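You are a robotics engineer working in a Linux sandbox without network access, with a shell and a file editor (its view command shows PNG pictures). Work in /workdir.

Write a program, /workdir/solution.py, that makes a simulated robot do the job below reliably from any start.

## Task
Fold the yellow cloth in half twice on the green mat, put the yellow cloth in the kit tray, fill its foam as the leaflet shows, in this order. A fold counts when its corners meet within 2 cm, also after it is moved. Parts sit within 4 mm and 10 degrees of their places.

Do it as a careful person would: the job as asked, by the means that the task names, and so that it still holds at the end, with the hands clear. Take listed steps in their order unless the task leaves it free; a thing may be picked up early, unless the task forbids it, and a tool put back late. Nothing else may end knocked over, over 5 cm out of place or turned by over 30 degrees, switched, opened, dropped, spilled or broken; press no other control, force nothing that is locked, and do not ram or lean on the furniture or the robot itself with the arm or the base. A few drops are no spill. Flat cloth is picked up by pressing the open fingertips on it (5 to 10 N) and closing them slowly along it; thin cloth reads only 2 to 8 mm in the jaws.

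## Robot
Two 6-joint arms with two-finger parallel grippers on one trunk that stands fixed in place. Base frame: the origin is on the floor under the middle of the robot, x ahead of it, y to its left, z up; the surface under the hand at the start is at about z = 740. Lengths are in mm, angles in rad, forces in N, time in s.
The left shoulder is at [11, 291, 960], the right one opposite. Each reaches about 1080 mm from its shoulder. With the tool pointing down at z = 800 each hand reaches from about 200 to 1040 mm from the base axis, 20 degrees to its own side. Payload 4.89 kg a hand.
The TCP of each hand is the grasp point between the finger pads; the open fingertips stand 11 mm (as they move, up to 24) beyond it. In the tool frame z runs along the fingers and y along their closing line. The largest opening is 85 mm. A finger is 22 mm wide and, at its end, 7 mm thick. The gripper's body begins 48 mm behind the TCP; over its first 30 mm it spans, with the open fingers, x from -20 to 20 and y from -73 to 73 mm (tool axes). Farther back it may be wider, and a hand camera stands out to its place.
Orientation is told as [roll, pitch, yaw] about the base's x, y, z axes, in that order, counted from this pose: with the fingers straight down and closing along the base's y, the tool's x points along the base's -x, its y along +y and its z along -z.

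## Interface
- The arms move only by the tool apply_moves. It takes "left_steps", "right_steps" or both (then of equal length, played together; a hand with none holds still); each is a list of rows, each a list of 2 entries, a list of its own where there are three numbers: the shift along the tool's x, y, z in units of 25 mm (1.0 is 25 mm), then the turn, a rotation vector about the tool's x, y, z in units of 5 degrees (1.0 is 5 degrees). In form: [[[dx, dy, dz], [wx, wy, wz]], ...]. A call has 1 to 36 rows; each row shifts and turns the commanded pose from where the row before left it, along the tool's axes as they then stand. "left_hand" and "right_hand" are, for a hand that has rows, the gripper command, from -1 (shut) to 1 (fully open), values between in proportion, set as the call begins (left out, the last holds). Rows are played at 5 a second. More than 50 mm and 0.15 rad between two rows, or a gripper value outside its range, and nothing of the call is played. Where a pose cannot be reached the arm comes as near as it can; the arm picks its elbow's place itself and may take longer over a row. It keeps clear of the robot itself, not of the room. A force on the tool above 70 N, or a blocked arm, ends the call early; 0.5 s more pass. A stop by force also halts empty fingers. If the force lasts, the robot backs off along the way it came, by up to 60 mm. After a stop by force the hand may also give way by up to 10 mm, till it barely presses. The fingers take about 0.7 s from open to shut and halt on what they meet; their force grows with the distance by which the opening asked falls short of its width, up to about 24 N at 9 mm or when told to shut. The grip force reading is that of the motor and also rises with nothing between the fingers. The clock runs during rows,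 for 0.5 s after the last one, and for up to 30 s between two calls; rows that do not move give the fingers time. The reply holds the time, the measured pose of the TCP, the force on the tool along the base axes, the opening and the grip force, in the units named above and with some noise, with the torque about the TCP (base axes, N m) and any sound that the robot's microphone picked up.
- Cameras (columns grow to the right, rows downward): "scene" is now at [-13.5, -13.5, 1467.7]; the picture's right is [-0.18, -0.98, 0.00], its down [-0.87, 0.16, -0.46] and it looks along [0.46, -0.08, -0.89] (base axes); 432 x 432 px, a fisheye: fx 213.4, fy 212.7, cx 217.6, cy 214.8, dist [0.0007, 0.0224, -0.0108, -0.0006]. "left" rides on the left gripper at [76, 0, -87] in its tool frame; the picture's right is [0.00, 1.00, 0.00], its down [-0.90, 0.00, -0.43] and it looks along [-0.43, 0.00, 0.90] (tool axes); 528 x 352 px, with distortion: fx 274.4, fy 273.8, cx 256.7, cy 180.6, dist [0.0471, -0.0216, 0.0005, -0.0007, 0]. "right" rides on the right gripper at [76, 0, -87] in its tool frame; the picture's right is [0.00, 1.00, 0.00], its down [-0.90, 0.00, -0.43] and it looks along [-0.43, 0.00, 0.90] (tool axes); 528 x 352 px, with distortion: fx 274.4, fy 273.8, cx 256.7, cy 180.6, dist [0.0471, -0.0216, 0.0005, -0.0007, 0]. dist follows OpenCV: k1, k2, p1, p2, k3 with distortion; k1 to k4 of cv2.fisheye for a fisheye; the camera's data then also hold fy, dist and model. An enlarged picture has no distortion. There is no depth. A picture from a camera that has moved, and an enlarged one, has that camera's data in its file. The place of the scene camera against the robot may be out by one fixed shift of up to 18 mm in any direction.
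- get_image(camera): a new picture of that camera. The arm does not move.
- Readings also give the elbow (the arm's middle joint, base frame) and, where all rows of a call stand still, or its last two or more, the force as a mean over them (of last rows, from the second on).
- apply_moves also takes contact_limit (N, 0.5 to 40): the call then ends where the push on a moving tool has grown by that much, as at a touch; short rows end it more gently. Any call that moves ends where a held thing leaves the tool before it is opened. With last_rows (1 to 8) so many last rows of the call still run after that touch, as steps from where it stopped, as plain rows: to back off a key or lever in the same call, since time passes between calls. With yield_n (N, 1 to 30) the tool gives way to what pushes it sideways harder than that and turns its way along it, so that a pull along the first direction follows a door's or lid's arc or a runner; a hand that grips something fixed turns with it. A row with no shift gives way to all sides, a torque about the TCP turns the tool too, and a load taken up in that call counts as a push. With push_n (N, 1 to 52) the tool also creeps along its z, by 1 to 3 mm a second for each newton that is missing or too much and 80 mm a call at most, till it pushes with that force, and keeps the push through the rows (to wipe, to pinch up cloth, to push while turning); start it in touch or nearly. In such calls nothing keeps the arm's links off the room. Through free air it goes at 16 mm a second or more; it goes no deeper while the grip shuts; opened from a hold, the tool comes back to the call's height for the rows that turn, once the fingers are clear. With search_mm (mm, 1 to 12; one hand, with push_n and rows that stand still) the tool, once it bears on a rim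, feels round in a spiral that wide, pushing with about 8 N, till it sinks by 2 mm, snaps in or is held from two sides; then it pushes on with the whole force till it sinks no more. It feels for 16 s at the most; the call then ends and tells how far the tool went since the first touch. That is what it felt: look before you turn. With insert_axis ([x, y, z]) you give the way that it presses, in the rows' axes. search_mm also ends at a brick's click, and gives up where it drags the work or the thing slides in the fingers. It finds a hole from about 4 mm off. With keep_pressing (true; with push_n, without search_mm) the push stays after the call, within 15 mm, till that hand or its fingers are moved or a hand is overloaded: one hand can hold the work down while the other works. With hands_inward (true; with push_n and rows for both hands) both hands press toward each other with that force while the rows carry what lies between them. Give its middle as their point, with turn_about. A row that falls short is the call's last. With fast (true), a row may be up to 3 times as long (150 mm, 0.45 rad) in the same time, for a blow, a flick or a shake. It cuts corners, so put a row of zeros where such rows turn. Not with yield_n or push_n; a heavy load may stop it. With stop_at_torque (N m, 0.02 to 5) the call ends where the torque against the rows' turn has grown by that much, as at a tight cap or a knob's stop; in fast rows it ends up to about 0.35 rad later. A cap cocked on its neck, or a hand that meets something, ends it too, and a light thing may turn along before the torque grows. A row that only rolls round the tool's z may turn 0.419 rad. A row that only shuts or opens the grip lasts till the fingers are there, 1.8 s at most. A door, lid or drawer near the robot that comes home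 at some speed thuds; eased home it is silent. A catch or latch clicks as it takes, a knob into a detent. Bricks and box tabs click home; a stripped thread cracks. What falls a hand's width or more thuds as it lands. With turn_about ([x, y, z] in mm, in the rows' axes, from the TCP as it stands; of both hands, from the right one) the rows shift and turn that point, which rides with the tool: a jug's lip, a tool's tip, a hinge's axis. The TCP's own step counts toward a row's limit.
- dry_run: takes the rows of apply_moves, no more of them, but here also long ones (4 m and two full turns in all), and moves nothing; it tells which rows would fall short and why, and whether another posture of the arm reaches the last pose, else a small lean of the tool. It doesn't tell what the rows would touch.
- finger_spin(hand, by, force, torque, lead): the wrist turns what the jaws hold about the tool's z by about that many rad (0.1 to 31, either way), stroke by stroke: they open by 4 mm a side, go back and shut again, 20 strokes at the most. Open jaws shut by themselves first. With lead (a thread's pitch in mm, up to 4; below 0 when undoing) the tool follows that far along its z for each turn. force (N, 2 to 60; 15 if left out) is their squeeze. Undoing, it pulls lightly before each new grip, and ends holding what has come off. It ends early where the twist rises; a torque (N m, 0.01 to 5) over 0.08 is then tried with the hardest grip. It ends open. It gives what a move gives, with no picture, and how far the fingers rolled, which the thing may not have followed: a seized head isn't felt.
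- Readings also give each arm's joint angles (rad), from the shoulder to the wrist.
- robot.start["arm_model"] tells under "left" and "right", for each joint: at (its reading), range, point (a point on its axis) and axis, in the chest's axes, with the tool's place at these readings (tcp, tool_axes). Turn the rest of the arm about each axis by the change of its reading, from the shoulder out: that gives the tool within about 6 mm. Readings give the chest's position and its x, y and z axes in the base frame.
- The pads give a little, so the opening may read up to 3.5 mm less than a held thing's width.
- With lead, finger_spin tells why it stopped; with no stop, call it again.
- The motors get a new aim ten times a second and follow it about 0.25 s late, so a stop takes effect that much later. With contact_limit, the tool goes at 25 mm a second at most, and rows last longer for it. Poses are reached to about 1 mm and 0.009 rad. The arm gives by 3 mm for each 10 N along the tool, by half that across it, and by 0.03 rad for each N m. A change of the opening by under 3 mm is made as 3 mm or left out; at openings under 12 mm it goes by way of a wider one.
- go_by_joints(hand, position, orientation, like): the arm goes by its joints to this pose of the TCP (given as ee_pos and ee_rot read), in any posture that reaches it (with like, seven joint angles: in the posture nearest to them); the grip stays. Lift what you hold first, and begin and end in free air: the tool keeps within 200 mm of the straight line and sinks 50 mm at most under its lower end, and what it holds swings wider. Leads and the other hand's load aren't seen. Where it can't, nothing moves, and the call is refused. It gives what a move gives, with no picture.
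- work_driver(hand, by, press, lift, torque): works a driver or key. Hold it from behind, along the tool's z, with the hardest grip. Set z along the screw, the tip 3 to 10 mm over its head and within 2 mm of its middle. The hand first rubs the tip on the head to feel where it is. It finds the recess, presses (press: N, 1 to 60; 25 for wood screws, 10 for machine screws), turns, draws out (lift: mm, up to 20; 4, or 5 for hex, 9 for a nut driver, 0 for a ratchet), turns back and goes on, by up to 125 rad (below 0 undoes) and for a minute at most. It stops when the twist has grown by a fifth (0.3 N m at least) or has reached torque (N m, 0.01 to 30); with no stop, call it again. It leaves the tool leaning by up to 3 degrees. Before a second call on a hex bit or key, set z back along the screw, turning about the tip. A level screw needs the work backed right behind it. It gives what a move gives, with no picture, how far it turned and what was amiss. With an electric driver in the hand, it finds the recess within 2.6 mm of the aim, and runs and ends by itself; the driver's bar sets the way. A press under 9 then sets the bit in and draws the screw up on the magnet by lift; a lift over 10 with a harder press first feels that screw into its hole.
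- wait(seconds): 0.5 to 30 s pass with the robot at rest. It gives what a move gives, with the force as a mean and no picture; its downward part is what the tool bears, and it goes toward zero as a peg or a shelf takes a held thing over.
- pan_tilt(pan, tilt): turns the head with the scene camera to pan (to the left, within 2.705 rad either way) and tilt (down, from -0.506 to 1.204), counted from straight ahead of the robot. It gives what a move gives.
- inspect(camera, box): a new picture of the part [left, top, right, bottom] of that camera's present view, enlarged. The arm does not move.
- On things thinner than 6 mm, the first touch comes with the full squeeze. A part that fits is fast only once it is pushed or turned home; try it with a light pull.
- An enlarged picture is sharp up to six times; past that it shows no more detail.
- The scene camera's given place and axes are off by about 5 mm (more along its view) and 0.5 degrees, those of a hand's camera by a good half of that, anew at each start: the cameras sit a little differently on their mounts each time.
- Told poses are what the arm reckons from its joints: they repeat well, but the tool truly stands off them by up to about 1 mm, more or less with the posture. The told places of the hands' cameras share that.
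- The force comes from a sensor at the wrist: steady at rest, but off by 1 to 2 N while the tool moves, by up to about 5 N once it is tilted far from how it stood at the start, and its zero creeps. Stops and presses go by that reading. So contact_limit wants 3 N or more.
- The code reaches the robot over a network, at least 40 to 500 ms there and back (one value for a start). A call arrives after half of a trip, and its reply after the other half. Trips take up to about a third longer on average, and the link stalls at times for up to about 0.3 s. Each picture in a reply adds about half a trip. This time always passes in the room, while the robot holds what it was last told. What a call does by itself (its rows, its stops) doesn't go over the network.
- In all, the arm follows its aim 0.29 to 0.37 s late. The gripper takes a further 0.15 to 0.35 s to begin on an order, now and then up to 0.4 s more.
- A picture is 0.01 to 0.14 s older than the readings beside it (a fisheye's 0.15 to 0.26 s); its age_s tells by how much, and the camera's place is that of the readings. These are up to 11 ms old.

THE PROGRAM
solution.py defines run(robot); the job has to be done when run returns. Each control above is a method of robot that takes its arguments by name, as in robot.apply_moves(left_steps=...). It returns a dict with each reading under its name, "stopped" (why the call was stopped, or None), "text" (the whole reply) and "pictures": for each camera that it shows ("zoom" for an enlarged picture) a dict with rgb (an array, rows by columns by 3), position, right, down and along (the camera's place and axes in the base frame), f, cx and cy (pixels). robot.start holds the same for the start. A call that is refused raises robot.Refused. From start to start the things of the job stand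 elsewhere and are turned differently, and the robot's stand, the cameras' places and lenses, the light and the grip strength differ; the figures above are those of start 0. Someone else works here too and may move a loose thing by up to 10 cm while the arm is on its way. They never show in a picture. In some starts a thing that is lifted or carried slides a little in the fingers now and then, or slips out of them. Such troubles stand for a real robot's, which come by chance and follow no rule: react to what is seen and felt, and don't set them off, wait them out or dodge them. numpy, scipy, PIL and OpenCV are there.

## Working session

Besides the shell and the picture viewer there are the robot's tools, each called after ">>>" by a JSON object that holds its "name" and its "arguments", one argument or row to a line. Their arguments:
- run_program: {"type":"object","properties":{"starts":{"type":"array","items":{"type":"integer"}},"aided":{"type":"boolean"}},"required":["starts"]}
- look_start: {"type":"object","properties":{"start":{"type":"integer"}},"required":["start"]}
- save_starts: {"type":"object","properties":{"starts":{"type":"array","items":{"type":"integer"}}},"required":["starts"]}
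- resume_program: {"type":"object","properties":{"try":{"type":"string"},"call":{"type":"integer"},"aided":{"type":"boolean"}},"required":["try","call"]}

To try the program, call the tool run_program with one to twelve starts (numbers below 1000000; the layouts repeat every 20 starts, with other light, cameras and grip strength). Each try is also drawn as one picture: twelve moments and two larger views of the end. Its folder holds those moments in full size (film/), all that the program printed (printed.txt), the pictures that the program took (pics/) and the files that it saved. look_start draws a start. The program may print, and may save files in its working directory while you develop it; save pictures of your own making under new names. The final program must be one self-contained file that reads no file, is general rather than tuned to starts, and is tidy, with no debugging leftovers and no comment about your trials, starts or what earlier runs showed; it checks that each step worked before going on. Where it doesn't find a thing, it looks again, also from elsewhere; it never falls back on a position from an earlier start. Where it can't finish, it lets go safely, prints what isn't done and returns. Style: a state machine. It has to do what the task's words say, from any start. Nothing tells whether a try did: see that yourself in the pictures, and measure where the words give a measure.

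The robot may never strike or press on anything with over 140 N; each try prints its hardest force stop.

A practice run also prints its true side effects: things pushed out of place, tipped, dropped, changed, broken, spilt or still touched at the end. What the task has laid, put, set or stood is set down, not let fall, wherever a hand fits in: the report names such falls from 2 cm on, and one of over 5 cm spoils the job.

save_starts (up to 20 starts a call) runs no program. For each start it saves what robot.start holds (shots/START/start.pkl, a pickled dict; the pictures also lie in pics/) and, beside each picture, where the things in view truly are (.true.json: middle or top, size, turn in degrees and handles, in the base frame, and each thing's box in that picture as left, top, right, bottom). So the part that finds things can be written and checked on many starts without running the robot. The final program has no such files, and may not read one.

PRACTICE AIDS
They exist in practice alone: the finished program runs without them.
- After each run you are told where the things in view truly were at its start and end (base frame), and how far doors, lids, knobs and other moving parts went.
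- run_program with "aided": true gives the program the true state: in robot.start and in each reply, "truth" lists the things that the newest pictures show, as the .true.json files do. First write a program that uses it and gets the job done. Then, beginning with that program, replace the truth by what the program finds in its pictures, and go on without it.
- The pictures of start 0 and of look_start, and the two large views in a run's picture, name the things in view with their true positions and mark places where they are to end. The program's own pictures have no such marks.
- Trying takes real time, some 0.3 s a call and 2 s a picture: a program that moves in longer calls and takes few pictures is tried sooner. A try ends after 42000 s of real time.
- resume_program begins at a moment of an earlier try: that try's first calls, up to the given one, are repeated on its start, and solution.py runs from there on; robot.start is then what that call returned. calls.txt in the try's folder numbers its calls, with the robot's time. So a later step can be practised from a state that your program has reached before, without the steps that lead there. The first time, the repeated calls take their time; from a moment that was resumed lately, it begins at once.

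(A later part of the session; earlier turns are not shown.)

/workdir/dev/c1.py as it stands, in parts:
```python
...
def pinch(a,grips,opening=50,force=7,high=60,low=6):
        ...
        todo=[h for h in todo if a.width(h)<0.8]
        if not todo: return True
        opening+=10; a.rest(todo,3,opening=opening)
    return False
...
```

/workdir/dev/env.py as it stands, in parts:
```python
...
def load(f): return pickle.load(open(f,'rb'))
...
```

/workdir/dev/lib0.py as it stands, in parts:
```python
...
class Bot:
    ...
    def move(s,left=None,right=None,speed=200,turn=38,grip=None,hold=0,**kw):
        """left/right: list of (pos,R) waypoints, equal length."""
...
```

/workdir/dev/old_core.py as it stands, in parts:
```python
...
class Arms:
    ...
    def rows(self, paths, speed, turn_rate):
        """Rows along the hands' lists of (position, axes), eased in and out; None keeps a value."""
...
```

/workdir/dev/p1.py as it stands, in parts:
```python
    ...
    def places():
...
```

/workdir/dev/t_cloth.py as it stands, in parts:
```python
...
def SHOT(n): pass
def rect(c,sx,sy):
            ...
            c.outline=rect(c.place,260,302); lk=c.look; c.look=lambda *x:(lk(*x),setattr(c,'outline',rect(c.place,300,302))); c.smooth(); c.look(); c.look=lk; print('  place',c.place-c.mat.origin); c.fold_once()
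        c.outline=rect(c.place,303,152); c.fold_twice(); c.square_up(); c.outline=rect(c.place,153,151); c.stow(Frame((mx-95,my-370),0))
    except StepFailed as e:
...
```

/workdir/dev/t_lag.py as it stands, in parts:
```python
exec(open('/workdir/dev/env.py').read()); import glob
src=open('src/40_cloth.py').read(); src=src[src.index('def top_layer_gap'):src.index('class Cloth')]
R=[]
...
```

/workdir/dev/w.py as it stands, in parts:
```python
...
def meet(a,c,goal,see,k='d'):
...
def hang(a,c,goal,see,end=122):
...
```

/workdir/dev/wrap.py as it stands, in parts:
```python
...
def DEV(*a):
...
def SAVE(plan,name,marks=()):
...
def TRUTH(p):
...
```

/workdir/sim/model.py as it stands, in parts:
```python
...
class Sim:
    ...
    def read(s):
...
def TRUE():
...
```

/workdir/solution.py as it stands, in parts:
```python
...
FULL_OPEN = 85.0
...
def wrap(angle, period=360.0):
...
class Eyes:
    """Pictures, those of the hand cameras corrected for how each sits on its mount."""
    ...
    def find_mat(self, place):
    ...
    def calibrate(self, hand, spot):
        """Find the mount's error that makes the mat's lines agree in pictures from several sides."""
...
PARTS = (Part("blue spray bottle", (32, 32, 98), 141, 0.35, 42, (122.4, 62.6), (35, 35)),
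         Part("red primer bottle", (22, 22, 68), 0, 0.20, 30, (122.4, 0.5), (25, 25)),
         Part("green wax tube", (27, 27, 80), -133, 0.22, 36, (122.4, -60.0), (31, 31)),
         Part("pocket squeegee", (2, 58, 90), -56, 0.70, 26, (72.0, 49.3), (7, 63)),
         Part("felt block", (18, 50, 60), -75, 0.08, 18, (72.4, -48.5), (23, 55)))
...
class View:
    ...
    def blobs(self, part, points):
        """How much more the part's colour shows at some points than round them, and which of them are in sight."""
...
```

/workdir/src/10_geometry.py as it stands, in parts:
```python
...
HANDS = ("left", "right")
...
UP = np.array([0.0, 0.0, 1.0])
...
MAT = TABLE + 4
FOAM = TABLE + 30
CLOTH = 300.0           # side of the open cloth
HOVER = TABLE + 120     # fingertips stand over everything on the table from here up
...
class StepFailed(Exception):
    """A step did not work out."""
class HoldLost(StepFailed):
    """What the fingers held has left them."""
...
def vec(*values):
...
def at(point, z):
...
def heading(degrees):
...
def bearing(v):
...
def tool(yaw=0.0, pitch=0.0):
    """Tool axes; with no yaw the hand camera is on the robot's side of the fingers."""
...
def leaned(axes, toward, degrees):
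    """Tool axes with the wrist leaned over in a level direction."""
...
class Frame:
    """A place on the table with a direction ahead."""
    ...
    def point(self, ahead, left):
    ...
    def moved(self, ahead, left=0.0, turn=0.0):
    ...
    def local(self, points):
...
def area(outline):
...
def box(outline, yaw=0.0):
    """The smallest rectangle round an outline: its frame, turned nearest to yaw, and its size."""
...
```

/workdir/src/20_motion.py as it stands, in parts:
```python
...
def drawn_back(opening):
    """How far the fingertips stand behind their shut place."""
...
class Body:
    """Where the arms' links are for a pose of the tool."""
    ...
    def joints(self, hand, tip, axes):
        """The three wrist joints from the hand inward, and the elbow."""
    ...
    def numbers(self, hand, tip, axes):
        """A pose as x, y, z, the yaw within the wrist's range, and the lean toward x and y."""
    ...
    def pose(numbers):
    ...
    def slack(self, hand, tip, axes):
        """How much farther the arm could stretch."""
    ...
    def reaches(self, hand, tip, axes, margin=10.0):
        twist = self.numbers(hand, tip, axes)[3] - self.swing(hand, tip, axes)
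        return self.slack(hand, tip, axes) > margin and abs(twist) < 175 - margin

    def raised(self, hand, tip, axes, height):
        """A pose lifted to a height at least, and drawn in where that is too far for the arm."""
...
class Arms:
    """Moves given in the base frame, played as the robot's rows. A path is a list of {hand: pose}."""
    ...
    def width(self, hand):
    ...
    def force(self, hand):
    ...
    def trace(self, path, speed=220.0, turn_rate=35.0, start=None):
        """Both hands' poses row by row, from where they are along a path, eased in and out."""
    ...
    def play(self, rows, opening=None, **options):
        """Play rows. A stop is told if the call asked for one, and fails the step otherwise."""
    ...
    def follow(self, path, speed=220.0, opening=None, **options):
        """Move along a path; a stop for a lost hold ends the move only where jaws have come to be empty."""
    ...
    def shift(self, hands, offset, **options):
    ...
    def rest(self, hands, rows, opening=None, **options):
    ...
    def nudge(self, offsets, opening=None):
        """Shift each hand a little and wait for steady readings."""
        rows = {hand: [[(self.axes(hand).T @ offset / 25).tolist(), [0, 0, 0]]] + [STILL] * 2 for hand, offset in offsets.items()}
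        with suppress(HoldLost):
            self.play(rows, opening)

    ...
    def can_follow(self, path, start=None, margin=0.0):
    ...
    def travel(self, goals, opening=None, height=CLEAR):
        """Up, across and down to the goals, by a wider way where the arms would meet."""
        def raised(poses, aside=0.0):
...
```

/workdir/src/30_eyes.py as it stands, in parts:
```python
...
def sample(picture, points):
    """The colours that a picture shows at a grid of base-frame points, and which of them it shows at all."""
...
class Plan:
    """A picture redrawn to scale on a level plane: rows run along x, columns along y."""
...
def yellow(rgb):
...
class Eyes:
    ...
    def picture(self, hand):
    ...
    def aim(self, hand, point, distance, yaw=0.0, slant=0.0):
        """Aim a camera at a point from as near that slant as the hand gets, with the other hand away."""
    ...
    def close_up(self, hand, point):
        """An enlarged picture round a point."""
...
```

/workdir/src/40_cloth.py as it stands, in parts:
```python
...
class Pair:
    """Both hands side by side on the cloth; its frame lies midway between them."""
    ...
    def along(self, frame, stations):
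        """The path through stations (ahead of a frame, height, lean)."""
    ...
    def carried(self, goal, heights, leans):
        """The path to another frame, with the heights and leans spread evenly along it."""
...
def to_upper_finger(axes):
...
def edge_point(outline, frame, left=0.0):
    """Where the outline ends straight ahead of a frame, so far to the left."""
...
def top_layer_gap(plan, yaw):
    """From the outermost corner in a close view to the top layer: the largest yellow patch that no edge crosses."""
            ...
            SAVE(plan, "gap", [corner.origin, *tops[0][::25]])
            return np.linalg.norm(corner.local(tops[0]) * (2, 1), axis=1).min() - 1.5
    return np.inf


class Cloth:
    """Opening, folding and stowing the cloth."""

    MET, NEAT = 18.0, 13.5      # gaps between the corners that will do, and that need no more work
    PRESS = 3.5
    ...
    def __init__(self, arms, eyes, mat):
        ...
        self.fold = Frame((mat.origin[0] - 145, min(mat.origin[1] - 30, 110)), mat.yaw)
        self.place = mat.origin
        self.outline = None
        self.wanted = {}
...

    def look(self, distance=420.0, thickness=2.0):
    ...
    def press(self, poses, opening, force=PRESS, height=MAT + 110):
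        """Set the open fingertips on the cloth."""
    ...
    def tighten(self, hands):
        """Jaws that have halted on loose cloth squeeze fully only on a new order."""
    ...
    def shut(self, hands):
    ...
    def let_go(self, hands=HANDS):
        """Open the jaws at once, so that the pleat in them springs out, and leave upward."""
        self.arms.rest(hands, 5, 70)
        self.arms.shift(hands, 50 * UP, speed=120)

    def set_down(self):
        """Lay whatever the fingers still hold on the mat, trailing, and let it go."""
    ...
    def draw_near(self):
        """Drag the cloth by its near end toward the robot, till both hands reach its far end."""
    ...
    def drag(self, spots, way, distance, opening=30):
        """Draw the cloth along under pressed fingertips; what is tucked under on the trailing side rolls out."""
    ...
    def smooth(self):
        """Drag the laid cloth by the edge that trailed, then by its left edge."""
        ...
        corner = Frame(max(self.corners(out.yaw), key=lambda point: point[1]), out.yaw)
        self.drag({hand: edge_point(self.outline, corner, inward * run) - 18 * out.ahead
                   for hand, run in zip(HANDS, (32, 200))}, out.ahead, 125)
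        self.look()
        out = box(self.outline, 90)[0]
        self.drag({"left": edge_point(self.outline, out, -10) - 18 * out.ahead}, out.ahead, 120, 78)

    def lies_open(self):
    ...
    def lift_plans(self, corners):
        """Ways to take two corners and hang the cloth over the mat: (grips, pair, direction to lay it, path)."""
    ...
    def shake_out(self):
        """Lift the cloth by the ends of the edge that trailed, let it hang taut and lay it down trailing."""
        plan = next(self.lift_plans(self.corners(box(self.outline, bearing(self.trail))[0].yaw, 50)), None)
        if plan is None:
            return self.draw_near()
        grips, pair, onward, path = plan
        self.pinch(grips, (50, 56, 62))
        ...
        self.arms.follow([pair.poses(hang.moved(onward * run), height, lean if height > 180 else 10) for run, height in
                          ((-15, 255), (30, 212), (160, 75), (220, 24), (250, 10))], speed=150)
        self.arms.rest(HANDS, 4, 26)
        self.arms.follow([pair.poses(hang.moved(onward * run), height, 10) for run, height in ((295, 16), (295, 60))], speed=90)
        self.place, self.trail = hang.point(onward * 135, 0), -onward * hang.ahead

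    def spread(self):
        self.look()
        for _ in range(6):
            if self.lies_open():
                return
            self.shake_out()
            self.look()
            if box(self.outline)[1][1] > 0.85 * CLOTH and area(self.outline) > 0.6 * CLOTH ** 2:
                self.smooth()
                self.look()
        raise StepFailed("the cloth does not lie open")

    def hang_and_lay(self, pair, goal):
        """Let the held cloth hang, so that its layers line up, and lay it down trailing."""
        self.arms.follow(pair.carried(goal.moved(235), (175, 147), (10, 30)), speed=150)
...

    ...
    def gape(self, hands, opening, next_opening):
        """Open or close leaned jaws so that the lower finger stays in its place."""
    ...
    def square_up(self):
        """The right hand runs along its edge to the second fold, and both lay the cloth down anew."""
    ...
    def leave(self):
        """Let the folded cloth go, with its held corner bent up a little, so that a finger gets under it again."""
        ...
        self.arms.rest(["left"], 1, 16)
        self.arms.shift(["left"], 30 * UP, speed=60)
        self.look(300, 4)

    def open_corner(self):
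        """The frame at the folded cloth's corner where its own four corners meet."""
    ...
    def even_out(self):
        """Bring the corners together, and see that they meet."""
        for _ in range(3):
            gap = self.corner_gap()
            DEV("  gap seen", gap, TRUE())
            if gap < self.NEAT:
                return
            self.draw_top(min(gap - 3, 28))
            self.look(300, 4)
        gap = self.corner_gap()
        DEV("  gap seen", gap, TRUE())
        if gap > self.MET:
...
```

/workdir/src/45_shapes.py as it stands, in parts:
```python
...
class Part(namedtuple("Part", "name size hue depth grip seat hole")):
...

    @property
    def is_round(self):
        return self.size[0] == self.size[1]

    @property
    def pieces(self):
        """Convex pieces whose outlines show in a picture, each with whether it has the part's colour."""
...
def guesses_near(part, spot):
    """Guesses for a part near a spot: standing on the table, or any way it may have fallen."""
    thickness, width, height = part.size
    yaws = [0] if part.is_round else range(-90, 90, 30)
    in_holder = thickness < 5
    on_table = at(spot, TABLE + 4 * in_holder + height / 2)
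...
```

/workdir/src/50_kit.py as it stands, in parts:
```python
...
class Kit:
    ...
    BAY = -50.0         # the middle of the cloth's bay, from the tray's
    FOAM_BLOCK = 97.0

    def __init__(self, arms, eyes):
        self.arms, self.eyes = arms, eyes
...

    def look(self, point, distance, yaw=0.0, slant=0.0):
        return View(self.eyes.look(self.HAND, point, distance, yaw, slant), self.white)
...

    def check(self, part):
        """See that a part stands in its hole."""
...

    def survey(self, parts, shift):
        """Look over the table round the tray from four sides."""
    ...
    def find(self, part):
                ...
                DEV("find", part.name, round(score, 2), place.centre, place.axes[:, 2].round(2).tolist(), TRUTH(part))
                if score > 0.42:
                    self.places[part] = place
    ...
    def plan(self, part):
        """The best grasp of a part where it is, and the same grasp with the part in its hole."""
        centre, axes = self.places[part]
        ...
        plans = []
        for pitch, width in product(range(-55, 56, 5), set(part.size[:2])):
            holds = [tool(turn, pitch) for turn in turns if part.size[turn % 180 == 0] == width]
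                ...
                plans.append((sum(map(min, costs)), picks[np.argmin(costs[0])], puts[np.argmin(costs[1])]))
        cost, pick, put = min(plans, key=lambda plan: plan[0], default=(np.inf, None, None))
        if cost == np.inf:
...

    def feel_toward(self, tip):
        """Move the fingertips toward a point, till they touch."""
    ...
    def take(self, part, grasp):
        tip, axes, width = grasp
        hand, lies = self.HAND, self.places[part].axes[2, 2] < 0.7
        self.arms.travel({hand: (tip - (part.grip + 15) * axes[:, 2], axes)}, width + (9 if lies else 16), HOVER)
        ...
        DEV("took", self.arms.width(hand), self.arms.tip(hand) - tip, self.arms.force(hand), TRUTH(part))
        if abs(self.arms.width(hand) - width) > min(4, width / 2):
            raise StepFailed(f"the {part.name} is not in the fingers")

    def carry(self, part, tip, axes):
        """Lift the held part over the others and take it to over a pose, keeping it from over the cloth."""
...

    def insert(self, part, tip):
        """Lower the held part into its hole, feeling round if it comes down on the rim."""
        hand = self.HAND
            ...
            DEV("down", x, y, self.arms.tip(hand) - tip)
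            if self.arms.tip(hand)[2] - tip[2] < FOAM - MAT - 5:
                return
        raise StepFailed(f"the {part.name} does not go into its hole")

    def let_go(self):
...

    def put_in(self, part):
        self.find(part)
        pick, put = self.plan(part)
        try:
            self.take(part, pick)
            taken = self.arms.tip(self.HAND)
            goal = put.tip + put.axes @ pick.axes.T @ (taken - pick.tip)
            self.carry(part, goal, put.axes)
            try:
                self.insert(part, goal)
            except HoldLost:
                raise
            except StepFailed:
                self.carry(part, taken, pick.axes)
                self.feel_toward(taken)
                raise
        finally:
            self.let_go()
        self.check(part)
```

View /workdir/view/m.png

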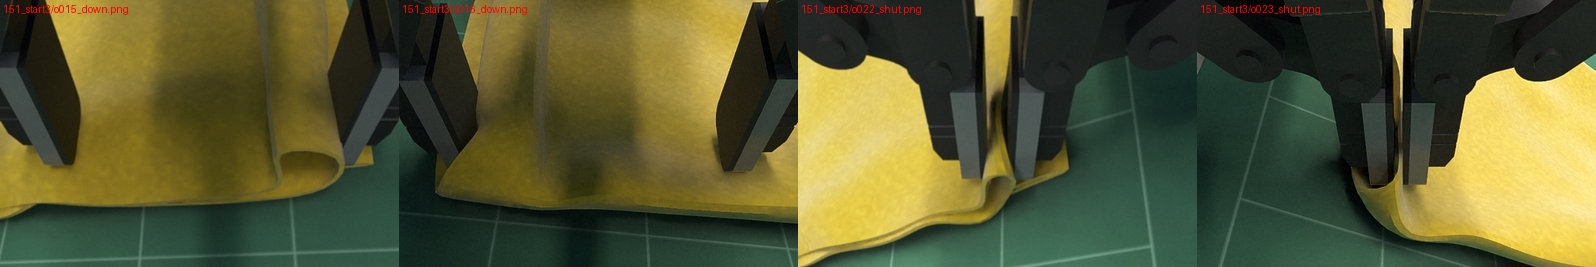

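```bash
cd /workdir
grep -h -B4 "reach" runs/101_*/log.txt | cut -c1-220 | head -14
python3 - <<'E'
p='src/40_cloth.py'; s=open(p).read()
a=s.index("    def open_corner(")
s=s[:a]+'''    def check_folded(self, within):
        """See that the cloth makes a square of half its side, inside a (frame, half size)."""
        self.look(300, 4)
        size = box(self.outline)[1]
        if any(abs(size - CLOTH / 2 - 5) > 16) or area(self.outline) < 0.88 * size.prod():
            raise StepFailed("the cloth does not lie folded")
        if np.abs(within[0].local(self.outline)).max() > within[1]:
            raise StepFailed("the cloth is not in its place")

    def open_corner(self):
        """The frame at the folded cloth's corner where its own four corners meet."""
        yaw = box(self.outline, bearing(self.trail))[0].yaw
        return Frame(self.corners(yaw, 55)[0], yaw)

    def corner_gap(self):
        corner = self.open_corner()
        middle = at(corner.point(-22, -24), MAT + 3)
        self.eyes.aim("left", middle, 230, corner.yaw - 80, 30)
        gap = top_layer_gap(Plan(self.eyes.close_up("left", middle), middle, 42, middle[2], 0.2), corner.yaw)
        DEV("  gap seen", gap, TRUE())
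        return gap

    def draw_top(self, length):
        """With one fingertip beside the open corner as a stop, draw the top layer toward it with the other."""
        side, opening = self.open_corner().moved(-14, 0, 90), 48 + length
        axes = leaned(tool(side.yaw - 112), heading(side.yaw - 22), 4)
        stop = at(edge_point(self.outline, side) + 5 * side.ahead, MAT + 1.8)
        tip = stop + opening / 2 * to_upper_finger(axes) + drawn_back(opening) * axes[:, 2]
        self.arms.travel({"left": (tip + 35 * UP, axes)}, opening, MAT + 60)
        self.arms.follow([{"left": (tip, axes)}], speed=25, contact_limit=4)
        self.gape(["left"], opening, opening - length)
        DEV("  drawn", length, self.arms.force("left"), TRUE())
        self.arms.nudge({"left": 35 * UP})

    def even_out(self, within):
        """Bring the corners of the folded cloth together, and see that they meet."""
        self.check_folded(within)
        gap = self.corner_gap()
        for limit in (self.NEAT, self.MET, self.MET):
            if gap > limit:
                self.draw_top(min(gap, 28))
                self.check_folded(within)
                gap = self.corner_gap()
        if gap > self.MET:
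            raise StepFailed("the cloth's corners do not meet")

    def scoop(self):
        """Turn the first fold up with a fingertip of each hand, go down behind it and shut the jaws."""
        def lower_finger_at(ahead, height, lean=8.0):
            return {hand: (tip + opening / 2 * to_upper_finger(axes) + drawn_back(opening) * axes[:, 2] + error[hand] * UP, axes)
                    for hand, (tip, axes) in pair.poses(pair.frame.moved(ahead), height, lean).items()}

        frame = box(self.outline, bearing(-self.trail))[0]
        right, left = (frame.local(corner)[1] for corner in self.corners(frame.yaw, 60))
        pair = Pair(edge_point(self.outline, frame, left + 17), edge_point(self.outline, frame, right - 26), (0, 10))
        opening, error = 66, dict.fromkeys(HANDS, 0)
        self.press(lower_finger_at(-7, 2 + drawn_back(opening)), opening, 2.5)
        error = {hand: max(self.arms.tip(hand)[2] - tip[2], -1) for hand, (tip, _) in lower_finger_at(-7, 1).items()}
        for stations in ([(-7, 2.5)], [(4, 2)], [(7, 9), (12.5, 14)], [(12.5, 2.5)], [(12, 4.5, 28)]):
            self.arms.follow([lower_finger_at(*station) for station in stations], speed=25)
        self.gape(HANDS, opening, 14)
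        self.shut(HANDS)
        SHOT("shut")
        DEV("  shut", [self.arms.width(h) for h in HANDS], TRUE())
        return pair

    def holds_all_layers(self, pair):
        """Whether both hands hold the cloth and none of it has stayed on the mat under the left one."""
        behind = [[at(pair.frame.point(ahead, pair.half - right), MAT) for ahead in range(4, 24)] for right in range(-10, 40)]
        rgb, seen = sample(self.eyes.picture("left"), behind)
        DEV("  behind", yellow(rgb).mean(), seen.mean(), [self.arms.width(h) for h in HANDS])
        return (yellow(rgb) & seen).mean() < 0.1 and min(map(self.arms.width, HANDS)) > self.arms.EMPTY

    def lift_folded(self):
        """Take the folded cloth by its first fold. A top half that comes alone is put back so that the other one shows."""
        for _ in range(4):
            pair = self.scoop()
            self.arms.play(self.arms.rows(self.arms.trace([pair.poses(pair.frame.moved(32), 45, 30)], 80), HANDS))
            if self.holds_all_layers(pair):
                return pair
            self.arms.follow([pair.poses(pair.frame.moved(17), 9, 28)], speed=60)
            self.arms.rest(HANDS, 1, 18)
            self.arms.follow(pair.along(pair.frame, ((-5, 14, 28), (-15, 50, 28))), speed=60)
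            self.even_out(self.on_mat)
        raise StepFailed("the fingers do not get under the folded cloth")

    def stow(self, bay):
        """Draw the folded cloth over the foam into the tray."""
        pair = self.lift_folded()
        pair.frame = pair.frame.moved(80)
        self.arms.follow(pair.carried(bay.moved(170), (175, 200, 200, 185), (20, 45)), speed=120)
        self.arms.rest(HANDS, 2)
        DEV("  hangs", [self.arms.width(h) for h in HANDS], TRUE())
        self.check_hold()
        self.arms.follow(pair.along(bay, ((170, 170, 45), (130, 160, 42), (95, 143, 38), (60, 112, 35), (-5, 52, 25),
                                          (-40, 25, 12), (-55, 11, 4), (-70, 10, 0))), speed=70)
        self.arms.rest(HANDS, 1, 18)
        self.arms.shift(HANDS, 50 * UP, speed=60)
        self.place, self.trail = bay.origin, bay.ahead

    def fetch(self):
        """Bring the cloth back to the mat with one hand, taking it lightly by its middle."""
        self.look()
        if np.abs(self.mat.local(self.place)).max() < 200:
            return
        for height in (5, 3, 1.5):
            tip = at(self.place, MAT + height - drawn_back(60))
            self.arms.travel({"left": (tip + 50 * UP, tool())}, 60)
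            self.arms.follow([{"left": (tip, tool())}], speed=25, contact_limit=4)
            for before, after in ((60, 45), (45, 30), (30, 14), (14, 0)):
                self.arms.nudge({"left": (drawn_back(before) - drawn_back(after)) * UP}, after)
            self.tighten(["left"])
            if self.arms.width("left") > self.arms.EMPTY:
                self.arms.follow([{"left": self.arms.body.raised("left", at(spot, 0), tool(), MAT + 270)}
                                  for spot in (self.place, self.hang[1].origin)], speed=150)
                return self.set_down()
            self.look()
        raise StepFailed("the fingers did not catch the cloth")


'''
s=s.replace("self.arms.play(self.arms.rows(self.arms.trace([pair.poses(pair.frame.moved(32), 45, 30)], 80), HANDS))",
"""with suppress(HoldLost):
                self.arms.follow([pair.poses(pair.frame.moved(32), 45, 30)], speed=80)""")
s=s.replace("* (2, 1), axis=1).min() - 1.5","* (1.2, 1), axis=1).min() - 1.5").replace("MET, NEAT = 18.0, 13.5 ","MET, NEAT = 17.5, 14.5 ")
s=s.replace("        self.place = mat.origin\n","        self.on_mat = mat, 215\n        self.place = mat.origin\n")
# spreading
s=s.replace("((-15, 255), (30, 212), (160, 75), (220, 24), (250, 10))]","((-15, 255), (30, 212), (160, 75), (240, 28), (320, 10))]").replace("((295, 16), (295, 60))","((365, 16), (365, 60))").replace("hang.point(onward * 135, 0)","hang.point(onward * 215, 0)")
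s=s.replace('''        self.drag({hand: edge_point(self.outline, corner, inward * run) - 18 * out.ahead
                   for hand, run in zip(HANDS, (32, 200))}, out.ahead, 125)''','''        to_middle = CLOTH / 2 + corner.local(self.mat.point(-45, 0))[0]
        self.drag({hand: edge_point(self.outline, corner, inward * run) - 28 * out.ahead
                   for hand, run in zip(HANDS, (42, 205))}, out.ahead, max(to_middle, 135))''')
s=s.replace("edge_point(self.outline, out, -10) - 18 * out.ahead","edge_point(self.outline, out, -10) - 24 * out.ahead")
a=s.index("    def spread("); b=s.index("    def hang_and_lay(")
s=s[:a]+'''    def spread(self):
        """One round of opening the cloth, unless it lies open already."""
        self.fetch()
        if self.lies_open():
            return
        self.shake_out()
        self.look()
        if box(self.outline)[1][1] > 0.85 * CLOTH and area(self.outline) > 0.6 * CLOTH ** 2:
            self.smooth()
            self.look()
        if not self.lies_open():
            raise StepFailed("the cloth does not lie open yet")

'''+s[b:]
s=s.replace('''        plan = next(self.lift_plans(self.corners(box(self.outline, bearing(self.trail))[0].yaw, 50)), None)
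        if plan is None:
            return self.draw_near()
''','''        for _ in range(3):
            plan = next(self.lift_plans(self.corners(box(self.outline, bearing(self.trail))[0].yaw, 50)), None)
            if plan:
                break
            self.draw_near()
            self.look()
        else:
            raise StepFailed("the hands do not both reach the cloth")
''')
s=s.replace('''                return self.set_down()
            self.look()''','''                self.set_down()
                return self.look()
            self.look()''')
open(p,'w').write(s)

p='src/50_kit.py'; s=open(p).read()
a=s.index("    def carry("); b=s.index("    def insert(")
s=s[:a]+'''    def way(self, part, pick, put):
        """A path over the other parts from a grasp to above another one, which keeps from over the cloth."""
        height = HOVER + part.size[2] - part.grip
        ahead, left = self.tray.local(pick.tip[:2])
        side = max(left, 150) if left > 100 else min(left, -150)
        corners = [self.tray.point(x, side) for x in (ahead, 50)] if ahead < 50 else []
        points = [at(point, height) for point in (pick.tip, *corners, put.tip, put.tip)]
        for turn_after in range(len(points) - 1):
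            poses = [(point, put.axes if index > turn_after else pick.axes) for index, point in enumerate(points)]
            path = [{self.HAND: pose} for pose in (*poses, (put.tip + 50 * UP, put.axes))]
            if self.arms.can_follow(path, {**self.arms.PARK, self.HAND: pick[:2]}):
                return path
        raise StepFailed(f"the arm has no room to carry the {part.name}")

    def carry(self, part, pick, put):
        path = self.way(part, pick, put)
        self.arms.shift([self.HAND], 30 * UP, speed=60)
        self.arms.follow(path)
        self.check_hold(part, pick.width)

'''+s[b:]
s=s.replace('''        if abs(self.arms.width(hand) - width) > min(4, width / 2):
            raise StepFailed(f"the {part.name} is not in the fingers")
''','''        self.check_hold(part, width)

    def check_hold(self, part, width):
        if abs(self.arms.width(self.HAND) - width) > min(4, width / 2):
            raise HoldLost(f"the {part.name} is not in the fingers")
''')
s=s.replace("< FOAM - MAT - 5:","< FOAM - MAT - 9:")
a=s.index("    def put_in(")
s=s[:a]+'''    def put_in(self, part):
        """Take a part to its hole; one that does not go in is put back."""
        self.measure_tray()
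        self.find(part)
        pick, put = self.plan(part)
        try:
            self.take(part, pick)
            short = self.arms.tip(self.HAND) - pick.tip
            pick, put = pick._replace(tip=pick.tip + short), put._replace(tip=put.tip + put.axes @ pick.axes.T @ short)
            self.carry(part, pick, put)
            if not self.insert(put.tip):
                self.carry(part, put, pick)
                self.feel_toward(pick.tip)
        finally:
            self.let_go()
        self.check(part)


'''
s=s.replace("def insert(self, part, tip):","def insert(self, tip):").replace('''feeling round if it comes down on the rim."""''','''feeling round if it comes down on the rim; tells whether it went in."""''')
s=s.replace('''                return
        raise StepFailed(f"the {part.name} does not go into its hole")''','''                return True
        return False''')
s=s.replace("for pitch, width in product(range(-55, 56, 5), set(part.size[:2])):","for pitch, width in product(range(-55, 56, 5), set(part.size[:1 if part.is_thin and axes[2, 2] > 0.7 else 2])):")
open(p,'w').write(s)
p='src/45_shapes.py'; s=open(p).read()
s=s.replace('''    @property
    def pieces(self):''','''    @property
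    def is_thin(self):
        return self.size[0] < 5

    @property
    def pieces(self):''').replace("in_holder = thickness < 5","in_holder = part.is_thin").replace("    thickness, width, height = part.size\n    yaws","    _, width, height = part.size\n    yaws")
open(p,'w').write(s)
E
grep -h "find pocket" runs/101_*/res.txt | cut -c1-150
```

```text
## find red primer bottle 0.7 [ 330.9 -296.3  751.6] [-0.98, 0.18, 0.02] T[331, -296, 751] 80 90
## plan 136 [array([-11., -43.,   8.]), array([-120.,  -22.,  -39.])] 22
84 t=173.6 r=170 put_in>take>travel  {right_steps: 17, right_hand: -0.27}
     r [319.9, -296.7, 902.9] [-10.7 -16.2  47. ] F[0.9, -1.0, 1.2] w30.7 g0.1
     right hand out of reach, approached as far as the arm can: row 7 (row 7: the arm would meet the robot's body; short by 3.0 mm and 0.07 rad)
--
     C [[657,314,748],[590,285,745],[753,163,745],[802,311,745]] top 791 sp 214
86 t=176.8 r=172 put_in>let_go  {right_steps: 4}
     r [303.2, -300.4, 950.1] [-10.7 -16.2  47.1] F[0.8, -0.9, 0.8] w40.0 g0.1
     C [[657,314,748],[590,285,745],[753,163,745],[802,311,745]] top 791 sp 214
## FAIL a pose is out of reach
--
## find red primer bottle 0.68 [ 330.9 -296.4  751.2] [-0.98, 0.18, -0.0] T[331, -296, 751] 80 90
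## plan 139 [array([-10., -45.,   8.]), array([-120.,  -22.,  -39.])] 22
145 find pocket squeegee 0.8 [ 558.3 -343.1  789. ] [-0.01, 0.0, 1.0] T[559, -345, 789] -90 2
163 find pocket squeegee 0.43 [ 603.5 -439.8  789. ] [-0.0, -0.01, 1.0] T[606, -486, 741] 0 90
176 find pocket squeegee 1.1 [ 605.8 -484.4  740.7] [0.0, 1.0, 0.04] T[606, -486, 741] 0 90
191 find pocket squeegee 0.91 [ 576.2 -539.1  743.1] [0.44, 0.9, 0.07] T[577, -541, 741] -26 90
139 find pocket squeegee 0.8 [ 511.  -344.8  789. ] [-0.09, -0.01, 1.0] T[509, -345, 789] -90 2
161 find pocket squeegee 0.79 [ 611.  -395.1  789. ] [-0.09, 0.0, 1.0] T[609, -395, 789] -90 2
139 find pocket squeegee 0.86 [ 510.4 -344.6  789. ] [-0.08, -0.02, 1.0] T[509, -345, 789] -90 2
149 find pocket squeegee 0.8 [ 509.7 -395.3  789. ] [-0.07, -0.0, 1.0] T[509, -395, 789] -90 2
135 find pocket squeegee 0.81 [ 560.8 -394.8  789. ] [-0.09, -0.0, 1.0] T[559, -395, 789] -90 2
153 find pocket squeegee 0.93 [ 592.1 -494.1  740.3] [-0.31, 0.95, 0.02] T[592, -493, 741] -162 90
168 find pocket squeegee 1.1 [ 570.2 -507.   740.5] [-0.47, 0.88, 0.02] T[570, -507, 741] -152 90
184 find pocket squeegee 1.1 [ 569.5 -505.3  740.3] [-0.52, 0.85, 0.02] T[569, -505, 741] -149 90
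```

```bash
cd /workdir && for n in blue red green felt; do echo -n "$n: "; grep -h "find $n" runs/101_*/res.txt | sed -E 's/.*(bottle|tube|block) ([0-9.]+) .*/\2/' | sort -n | tr '\n' ' '; echo; done; grep -h "^[0-9]* check" runs/101_*/res.txt | awk '{print $3, substr($(NF-5),1,4)}' | sort | awk '{a[$1]=a[$1]" "$2} END{for(k in a)print k,a[k]}'; python3 - <<'E'
exec(open('/workdir/dev/env.py').read())
b=Body(load('/workdir/shots/0/start.pkl')); print(b.hand,b.wrist,b.offset,b.upper_arm,b.forearm)
for n in ([337,-300,885,-11,-43,8],[400,-300,870,30,-30,8],[355,-120,800,90,-10,0],[355,250,800,-90,-10,0],[530,140,760,90,-45,0]):
    print(np.array(b.joints('right' if n[1]<200 else 'left',*b.pose(vec(*n)))).round().tolist())
E
grep -B8 -m1 "reach" runs/101_start*9/log.txt | grep " r \[" | cut -c1-120
```

```text
blue: 0.53 0.54 0.54 0.54 0.54 0.54 0.55 0.55 0.55 0.56 0.57 0.57 0.58 0.58 0.58 0.58 
red: 0.48 0.49 0.52 0.52 0.53 0.53 0.53 0.55 0.6 0.62 0.68 0.68 0.7 
green: 0.46 0.48 0.52 0.52 0.52 0.53 0.56 0.57 0.63 0.66 0.66 0.67 0.71 0.71 
felt: 0.46 0.49 0.49 0.51 0.51 0.52 0.52 0.53 0.54 0.54 0.54 0.55 0.56 0.57 0.57 0.64 0.66 
red  0.51 0.58 0.58 0.58 0.59 0.61
felt  0.58 0.59 0.59
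pocket  0.71 0.79 0.80 0.80
green  0.52 0.53 0.54 0.54 0.54
blue  0.47 0.49 0.49 0.49 0.51 0.51
266.02801999999997 99.95849999999997 134.00745000000003 424.95022204208493 392.0698917285029
[[156.0, -266.0, 1077.0], [83.0, -280.0, 1011.0], [107.0, -412.0, 1011.0], [-44.0, -439.0, 1372.0]]
[[267.0, -265.0, 1098.0], [181.0, -273.0, 1049.0], [194.0, -407.0, 1049.0], [-19.0, -428.0, 1377.0]]
[[309.0, -120.0, 1062.0], [223.0, -170.0, 1047.0], [291.0, -286.0, 1047.0], [113.0, -389.0, 1380.0]]
[[309.0, 250.0, 1062.0], [211.0, 264.0, 1045.0], [230.0, 396.0, 1045.0], [35.0, 423.0, 1384.0]]
[[342.0, 140.0, 948.0], [289.0, 74.0, 895.0], [393.0, -10.0, 895.0], [266.0, -166.0, 1231.0]]
     r [348.8, -303.5, 918.5] [  0.  -12.8  84.8] F[-0.3, 0.0, 0.0] w85.3 g0.0
     r [319.9, -296.7, 902.9] [-10.7 -16.2  47. ] F[0.9, -1.0, 1.2] w30.7 g0.1
```

```bash
cd /workdir && python3 - <<'E'
p='src/20_motion.py'; s=open(p).read()
s=s.replace('''        return self.slack(hand, tip, axes) > margin and abs(twist) < 175 - margin''','''        before_trunk = self.joints(hand, tip, axes)[1][0] - 115
        return min(self.slack(hand, tip, axes), 175 - abs(twist), before_trunk) > margin''')
open(p,'w').write(s)
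p='src/50_kit.py'; s=open(p).read()
s=s.replace("if score > 0.42:","if score > (0.6 if part.is_thin else 0.41):")
a=s.index("        cost, pick, put = min(plans"); b=s.index("    def feel_toward(")
s=s[:a]+'''        return min(plans, key=lambda plan: plan[0], default=(np.inf, None, None))

    def plan_aside(self, part):
        """The same for laying a fallen part on the mat, with its top toward the robot."""
        centre, axes = self.places[part]
        yaw, width = bearing(axes[:, 2]), part.size[abs(axes[2, 1]) < 0.7]
        place = at(self.tray.point(50, 240), MAT + sum(part.size[:2]) / 2 - width / 2)
        plans = []
        for turn, pitch in product((0, 180), range(-40, 41, 5)):
            pick, put = Grasp(centre - width / 8 * UP, tool(yaw + turn, pitch), width), Grasp(place - width / 8 * UP, tool(200 + turn, pitch), width)
            plans.append((self.awkwardness(part, pick, 16) + self.awkwardness(part, put, 16) + self.DETOUR, pick, put))
        return min(plans, key=lambda plan: plan[0])

'''+s[b:]
s=s.replace('"""The best grasp of a part where it is, and the same grasp with the part in its hole."""','"""The best (awkwardness, grasp of a part where it is, same grasp with the part in its hole)."""')
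s=s.replace("    FOAM_BLOCK = 97.0\n","    FOAM_BLOCK = 97.0\n    DETOUR = 200.0      # the awkwardness of moving a part twice\n")
a=s.index("    def put_in(")
s=s[:a]+'''    def move(self, part, pick, put):
        """Take a part from one grasp to another; one that does not go down there is put back."""
        DEV("move", [self.arms.body.numbers(self.HAND, *g[:2]).round() for g in (pick, put)], pick.width)
        self.way(part, pick, put)
        try:
            self.take(part, pick)
            short = self.arms.tip(self.HAND) - pick.tip
            pick, put = pick._replace(tip=pick.tip + short), put._replace(tip=put.tip + put.axes @ pick.axes.T @ short)
            self.carry(part, pick, put)
            if not self.insert(put.tip):
                self.carry(part, put, pick)
                self.feel_toward(pick.tip)
        finally:
            self.let_go()

    def put_in(self, part):
        self.measure_tray()
        self.find(part)
        if self.lies(part) and self.plan_aside(part)[0] < self.plan(part)[0]:
            _, pick, put = self.plan_aside(part)
            self.move(part, pick, put)
            self.places[part] = self.places[part]._replace(centre=put.tip)
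            self.find(part)
        awkwardness, pick, put = self.plan(part)
        if awkwardness == np.inf:
            raise StepFailed(f"the hand cannot get at the {part.name}")
        self.move(part, pick, put)
        if not self.shows_seated(self.measure_tray(), part):
            raise StepFailed(f"the {part.name} is not in its hole")
        self.places[part] = self.seat(part)
        self.seated.append(part)


'''
a=s.index("    def check(self, part):"); b=s.index("    def survey(")
s=s[:a]+'''    def shows_seated(self, view, part):
        seat = self.seat(part)
        shoulder = seat.centre + seat.axes @ vec(-part.size[0] / 2, 0, 0.22 * part.size[2] if part.is_round else part.size[2] / 2 - 8)
        DEV("check", part.name, round(view.blobs(part, shoulder[None, None])[0].item(), 2), TRUTH(part))
        return view.blobs(part, shoulder[None, None])[0].item() > 0.25

    def lies(self, part):
        return self.places[part].axes[2, 2] < 0.7

'''+s[b:]
s=s.replace("hand, lies = self.HAND, self.places[part].axes[2, 2] < 0.7","hand, lies = self.HAND, self.lies(part)")
s=s.replace("part.size[abs(axes[2, 1]) < 0.7]","part.size[int(abs(axes[2, 1]) < 0.7)]").replace("if part.is_thin and axes[2, 2] > 0.7 else 2","if part.is_thin and not self.lies(part) else 2")
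open(p,'w').write(s)
open('src/60_job.py','w').write('''# ----------------------------------------------------------- state machine

State = namedtuple("State", "next on_failure attempts result")

# Each state is a method of Job. It fails by raising, and may name another next state.
STATES = {
    "survey": State("spread", "survey", 3, "the mat and the tray are found"),
    "release": State("spread", "release", 4, None),
    "spread": State("fold_once", "release", 14, "the cloth is opened"),
    "fold_once": State("fold_twice", "release", 5, "the cloth is folded once"),
    "fold_twice": State("stow", "release", 5, "the cloth is folded twice"),
    "stow": State("fill", "release", 4, "the cloth is in the tray"),
    "fill": State("check", "fill", 12, "the foam is filled"),
    "check": State(None, "check", 2, "the kit is checked"),
}


class Job:
    def __init__(self, robot):
        self.arms = Arms(robot)
        self.eyes = Eyes(robot, self.arms)
        self.kit = Kit(self.arms, self.eyes)
        self.cloth = None

    def survey(self):
        mat = self.eyes.find_mat(self.eyes.survey(mat_green, 40000))
        self.eyes.calibrate("left", mat.point(-90, -50))
        self.eyes.calibrate("right", mat.point(-100, -150))
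        self.cloth = Cloth(self.arms, self.eyes, self.eyes.find_mat(mat.origin))
        DEV("mat", self.cloth.mat.origin, self.cloth.mat.yaw)
        self.kit.find_tray(mat)

    def release(self):
        self.cloth.set_down()

    def spread(self):
        self.cloth.spread()

    def fold_once(self):
        self.cloth.fold_once()

    def fold_twice(self):
        self.cloth.fold_twice()
        self.cloth.square_up()
        self.cloth.leave()
        self.cloth.even_out(self.cloth.on_mat)

    def stow(self):
        self.kit.measure_tray()
        self.cloth.stow(self.kit.bay)
        self.kit.measure_tray()
        self.cloth.even_out((self.kit.bay, 100))

    def fill(self):
        for part in PARTS:
            if part not in self.kit.seated:
                self.kit.put_in(part)

    def check(self):
        view = self.kit.measure_tray()
        self.kit.seated = [part for part in PARTS if self.kit.shows_seated(view, part)]
        if len(self.kit.seated) < len(PARTS):
            return "fill"
        self.cloth.place = self.kit.bay.origin
        self.cloth.even_out((self.kit.bay, 100))

    def withdraw(self):
        """Put down what the hands hold and take them clear."""
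        if self.cloth:
            self.cloth.set_down()
        self.arms.travel(self.arms.PARK, FULL_OPEN)

    def report(self, state):
        names = list(STATES)
        for name in names[names.index(state):]:
            if STATES[name].result:
                print("Not done:", STATES[name].result)
        for part in PARTS:
            if part not in self.kit.seated:
                print("Not in the foam:", part.name)


def run(robot):
    job, state, failures = Job(robot), "survey", Counter()
    while state and failures[state] < STATES[state].attempts:
        DEV("STATE", state, TRUE())
        try:
            state = getattr(job, state)() or STATES[state].next
        except (StepFailed, robot.Refused) as trouble:
            print(f"{state}: {trouble}")
            DEV("FAIL", state, trouble)
            failures[state] += 1
            state = STATES[state].on_failure
    with suppress(StepFailed, robot.Refused):
        job.withdraw()
    if state:
        job.report(state)
    else:
        print("The kit is packed.")
''')
p='src/50_kit.py'; s=open(p).read()
s=s.replace('''    def look(self, point''','''    @property
    def bay(self):
        return self.tray.moved(self.BAY)

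    def look(self, point''')
open(p,'w').write(s)
p='src/40_cloth.py'; s=open(p).read()
s=s.replace('''        self.arms.shift(["left"], 30 * UP, speed=60)
        self.look(300, 4)
''','''        self.arms.shift(["left"], 30 * UP, speed=60)
''')
s=s.replace('''        for _ in range(4):
            pair = self.scoop()''','''        self.check_folded(self.on_mat)
        for _ in range(4):
            pair = self.scoop()''')
s=s.replace('''        self.arms.rest(hands, 5, 70)
        self.arms.shift(hands, 50 * UP, speed=120)
''','''        self.arms.rest(hands, 5, 70)
        self.arms.follow([{hand: self.arms.body.raised(hand, *self.arms.poses()[hand], MAT + 70) for hand in hands}], speed=120)
''')
open(p,'w').write(s)
E
cat > dev/build.sh <<'E'
#!/bin/bash
# build.sh dev -> with logging; build.sh final -> stripped
cd /workdir
if [ "$1" = final ]; then cat src/*.py | grep -vE '^\s*(DEV|SAVE|SHOT)\(' > solution.py; else cat src/*.py ${2:+dev/x.py dev/$2.py} dev/wrap.py > solution.py; fi
python3 -c "import solution" && echo built $1 $2 $(wc -l < solution.py)
E
chmod +x dev/build.sh
python3 - <<'E'
p='dev/t_cloth.py'; s=open(p).read()
s=s.replace("c.stow(Frame((mx-95,my-370),0))","c.trail=vec(1,0); c.check_folded=lambda w:c.look(300); c.holds_all_layers=lambda p:True; e.close_up=lambda *x:0; Plan=lambda *x:0; top_layer_gap=lambda *x:16; c.leave(); c.even_out(0); c.stow(Frame((mx-95,my-370),0)); c.outline=rect(c.place,153,151); c.even_out(0); c.fetch()")
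open(p,'w').write(s)
E
python3 dev/t_cloth.py 2>&1 | tail -40; dev/build.sh dev; python3 -m pyflakes solution.py 2>&1 | head
```

```text
675 80
  place [-90.  60.]
  place [-25.  60.]
Traceback (most recent call last):
  File "/workdir/dev/t_cloth.py", line 14, in <module>
    c.outline=rect(c.place,303,152); c.fold_twice(); c.square_up(); c.outline=rect(c.place,153,151); c.trail=vec(1,0); c.check_folded=lambda w:c.look(300); c.holds_all_layers=lambda p:True; e.close_up=lambda *x:0; Plan=lambda *x:0; top_layer_gap=lambda *x:16; c.leave(); c.even_out(0); c.stow(Frame((mx-95,my-370),0)); c.outline=rect(c.place,153,151); c.even_out(0); c.fetch()
                                                                                                                                                                                                                                                                               ~~~~~~~~~~^^^
  File "/workdir/src/40_cloth.py", line 387, in even_out
    gap = self.corner_gap()
  File "/workdir/src/40_cloth.py", line 367, in corner_gap
    self.eyes.aim("left", middle, 230, corner.yaw - 80, 30)
    ^^^^^^^^^^^^^
AttributeError: 'NoneType' object has no attribute 'aim'
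built dev 1563
python3.13: No module named pyflakes
```

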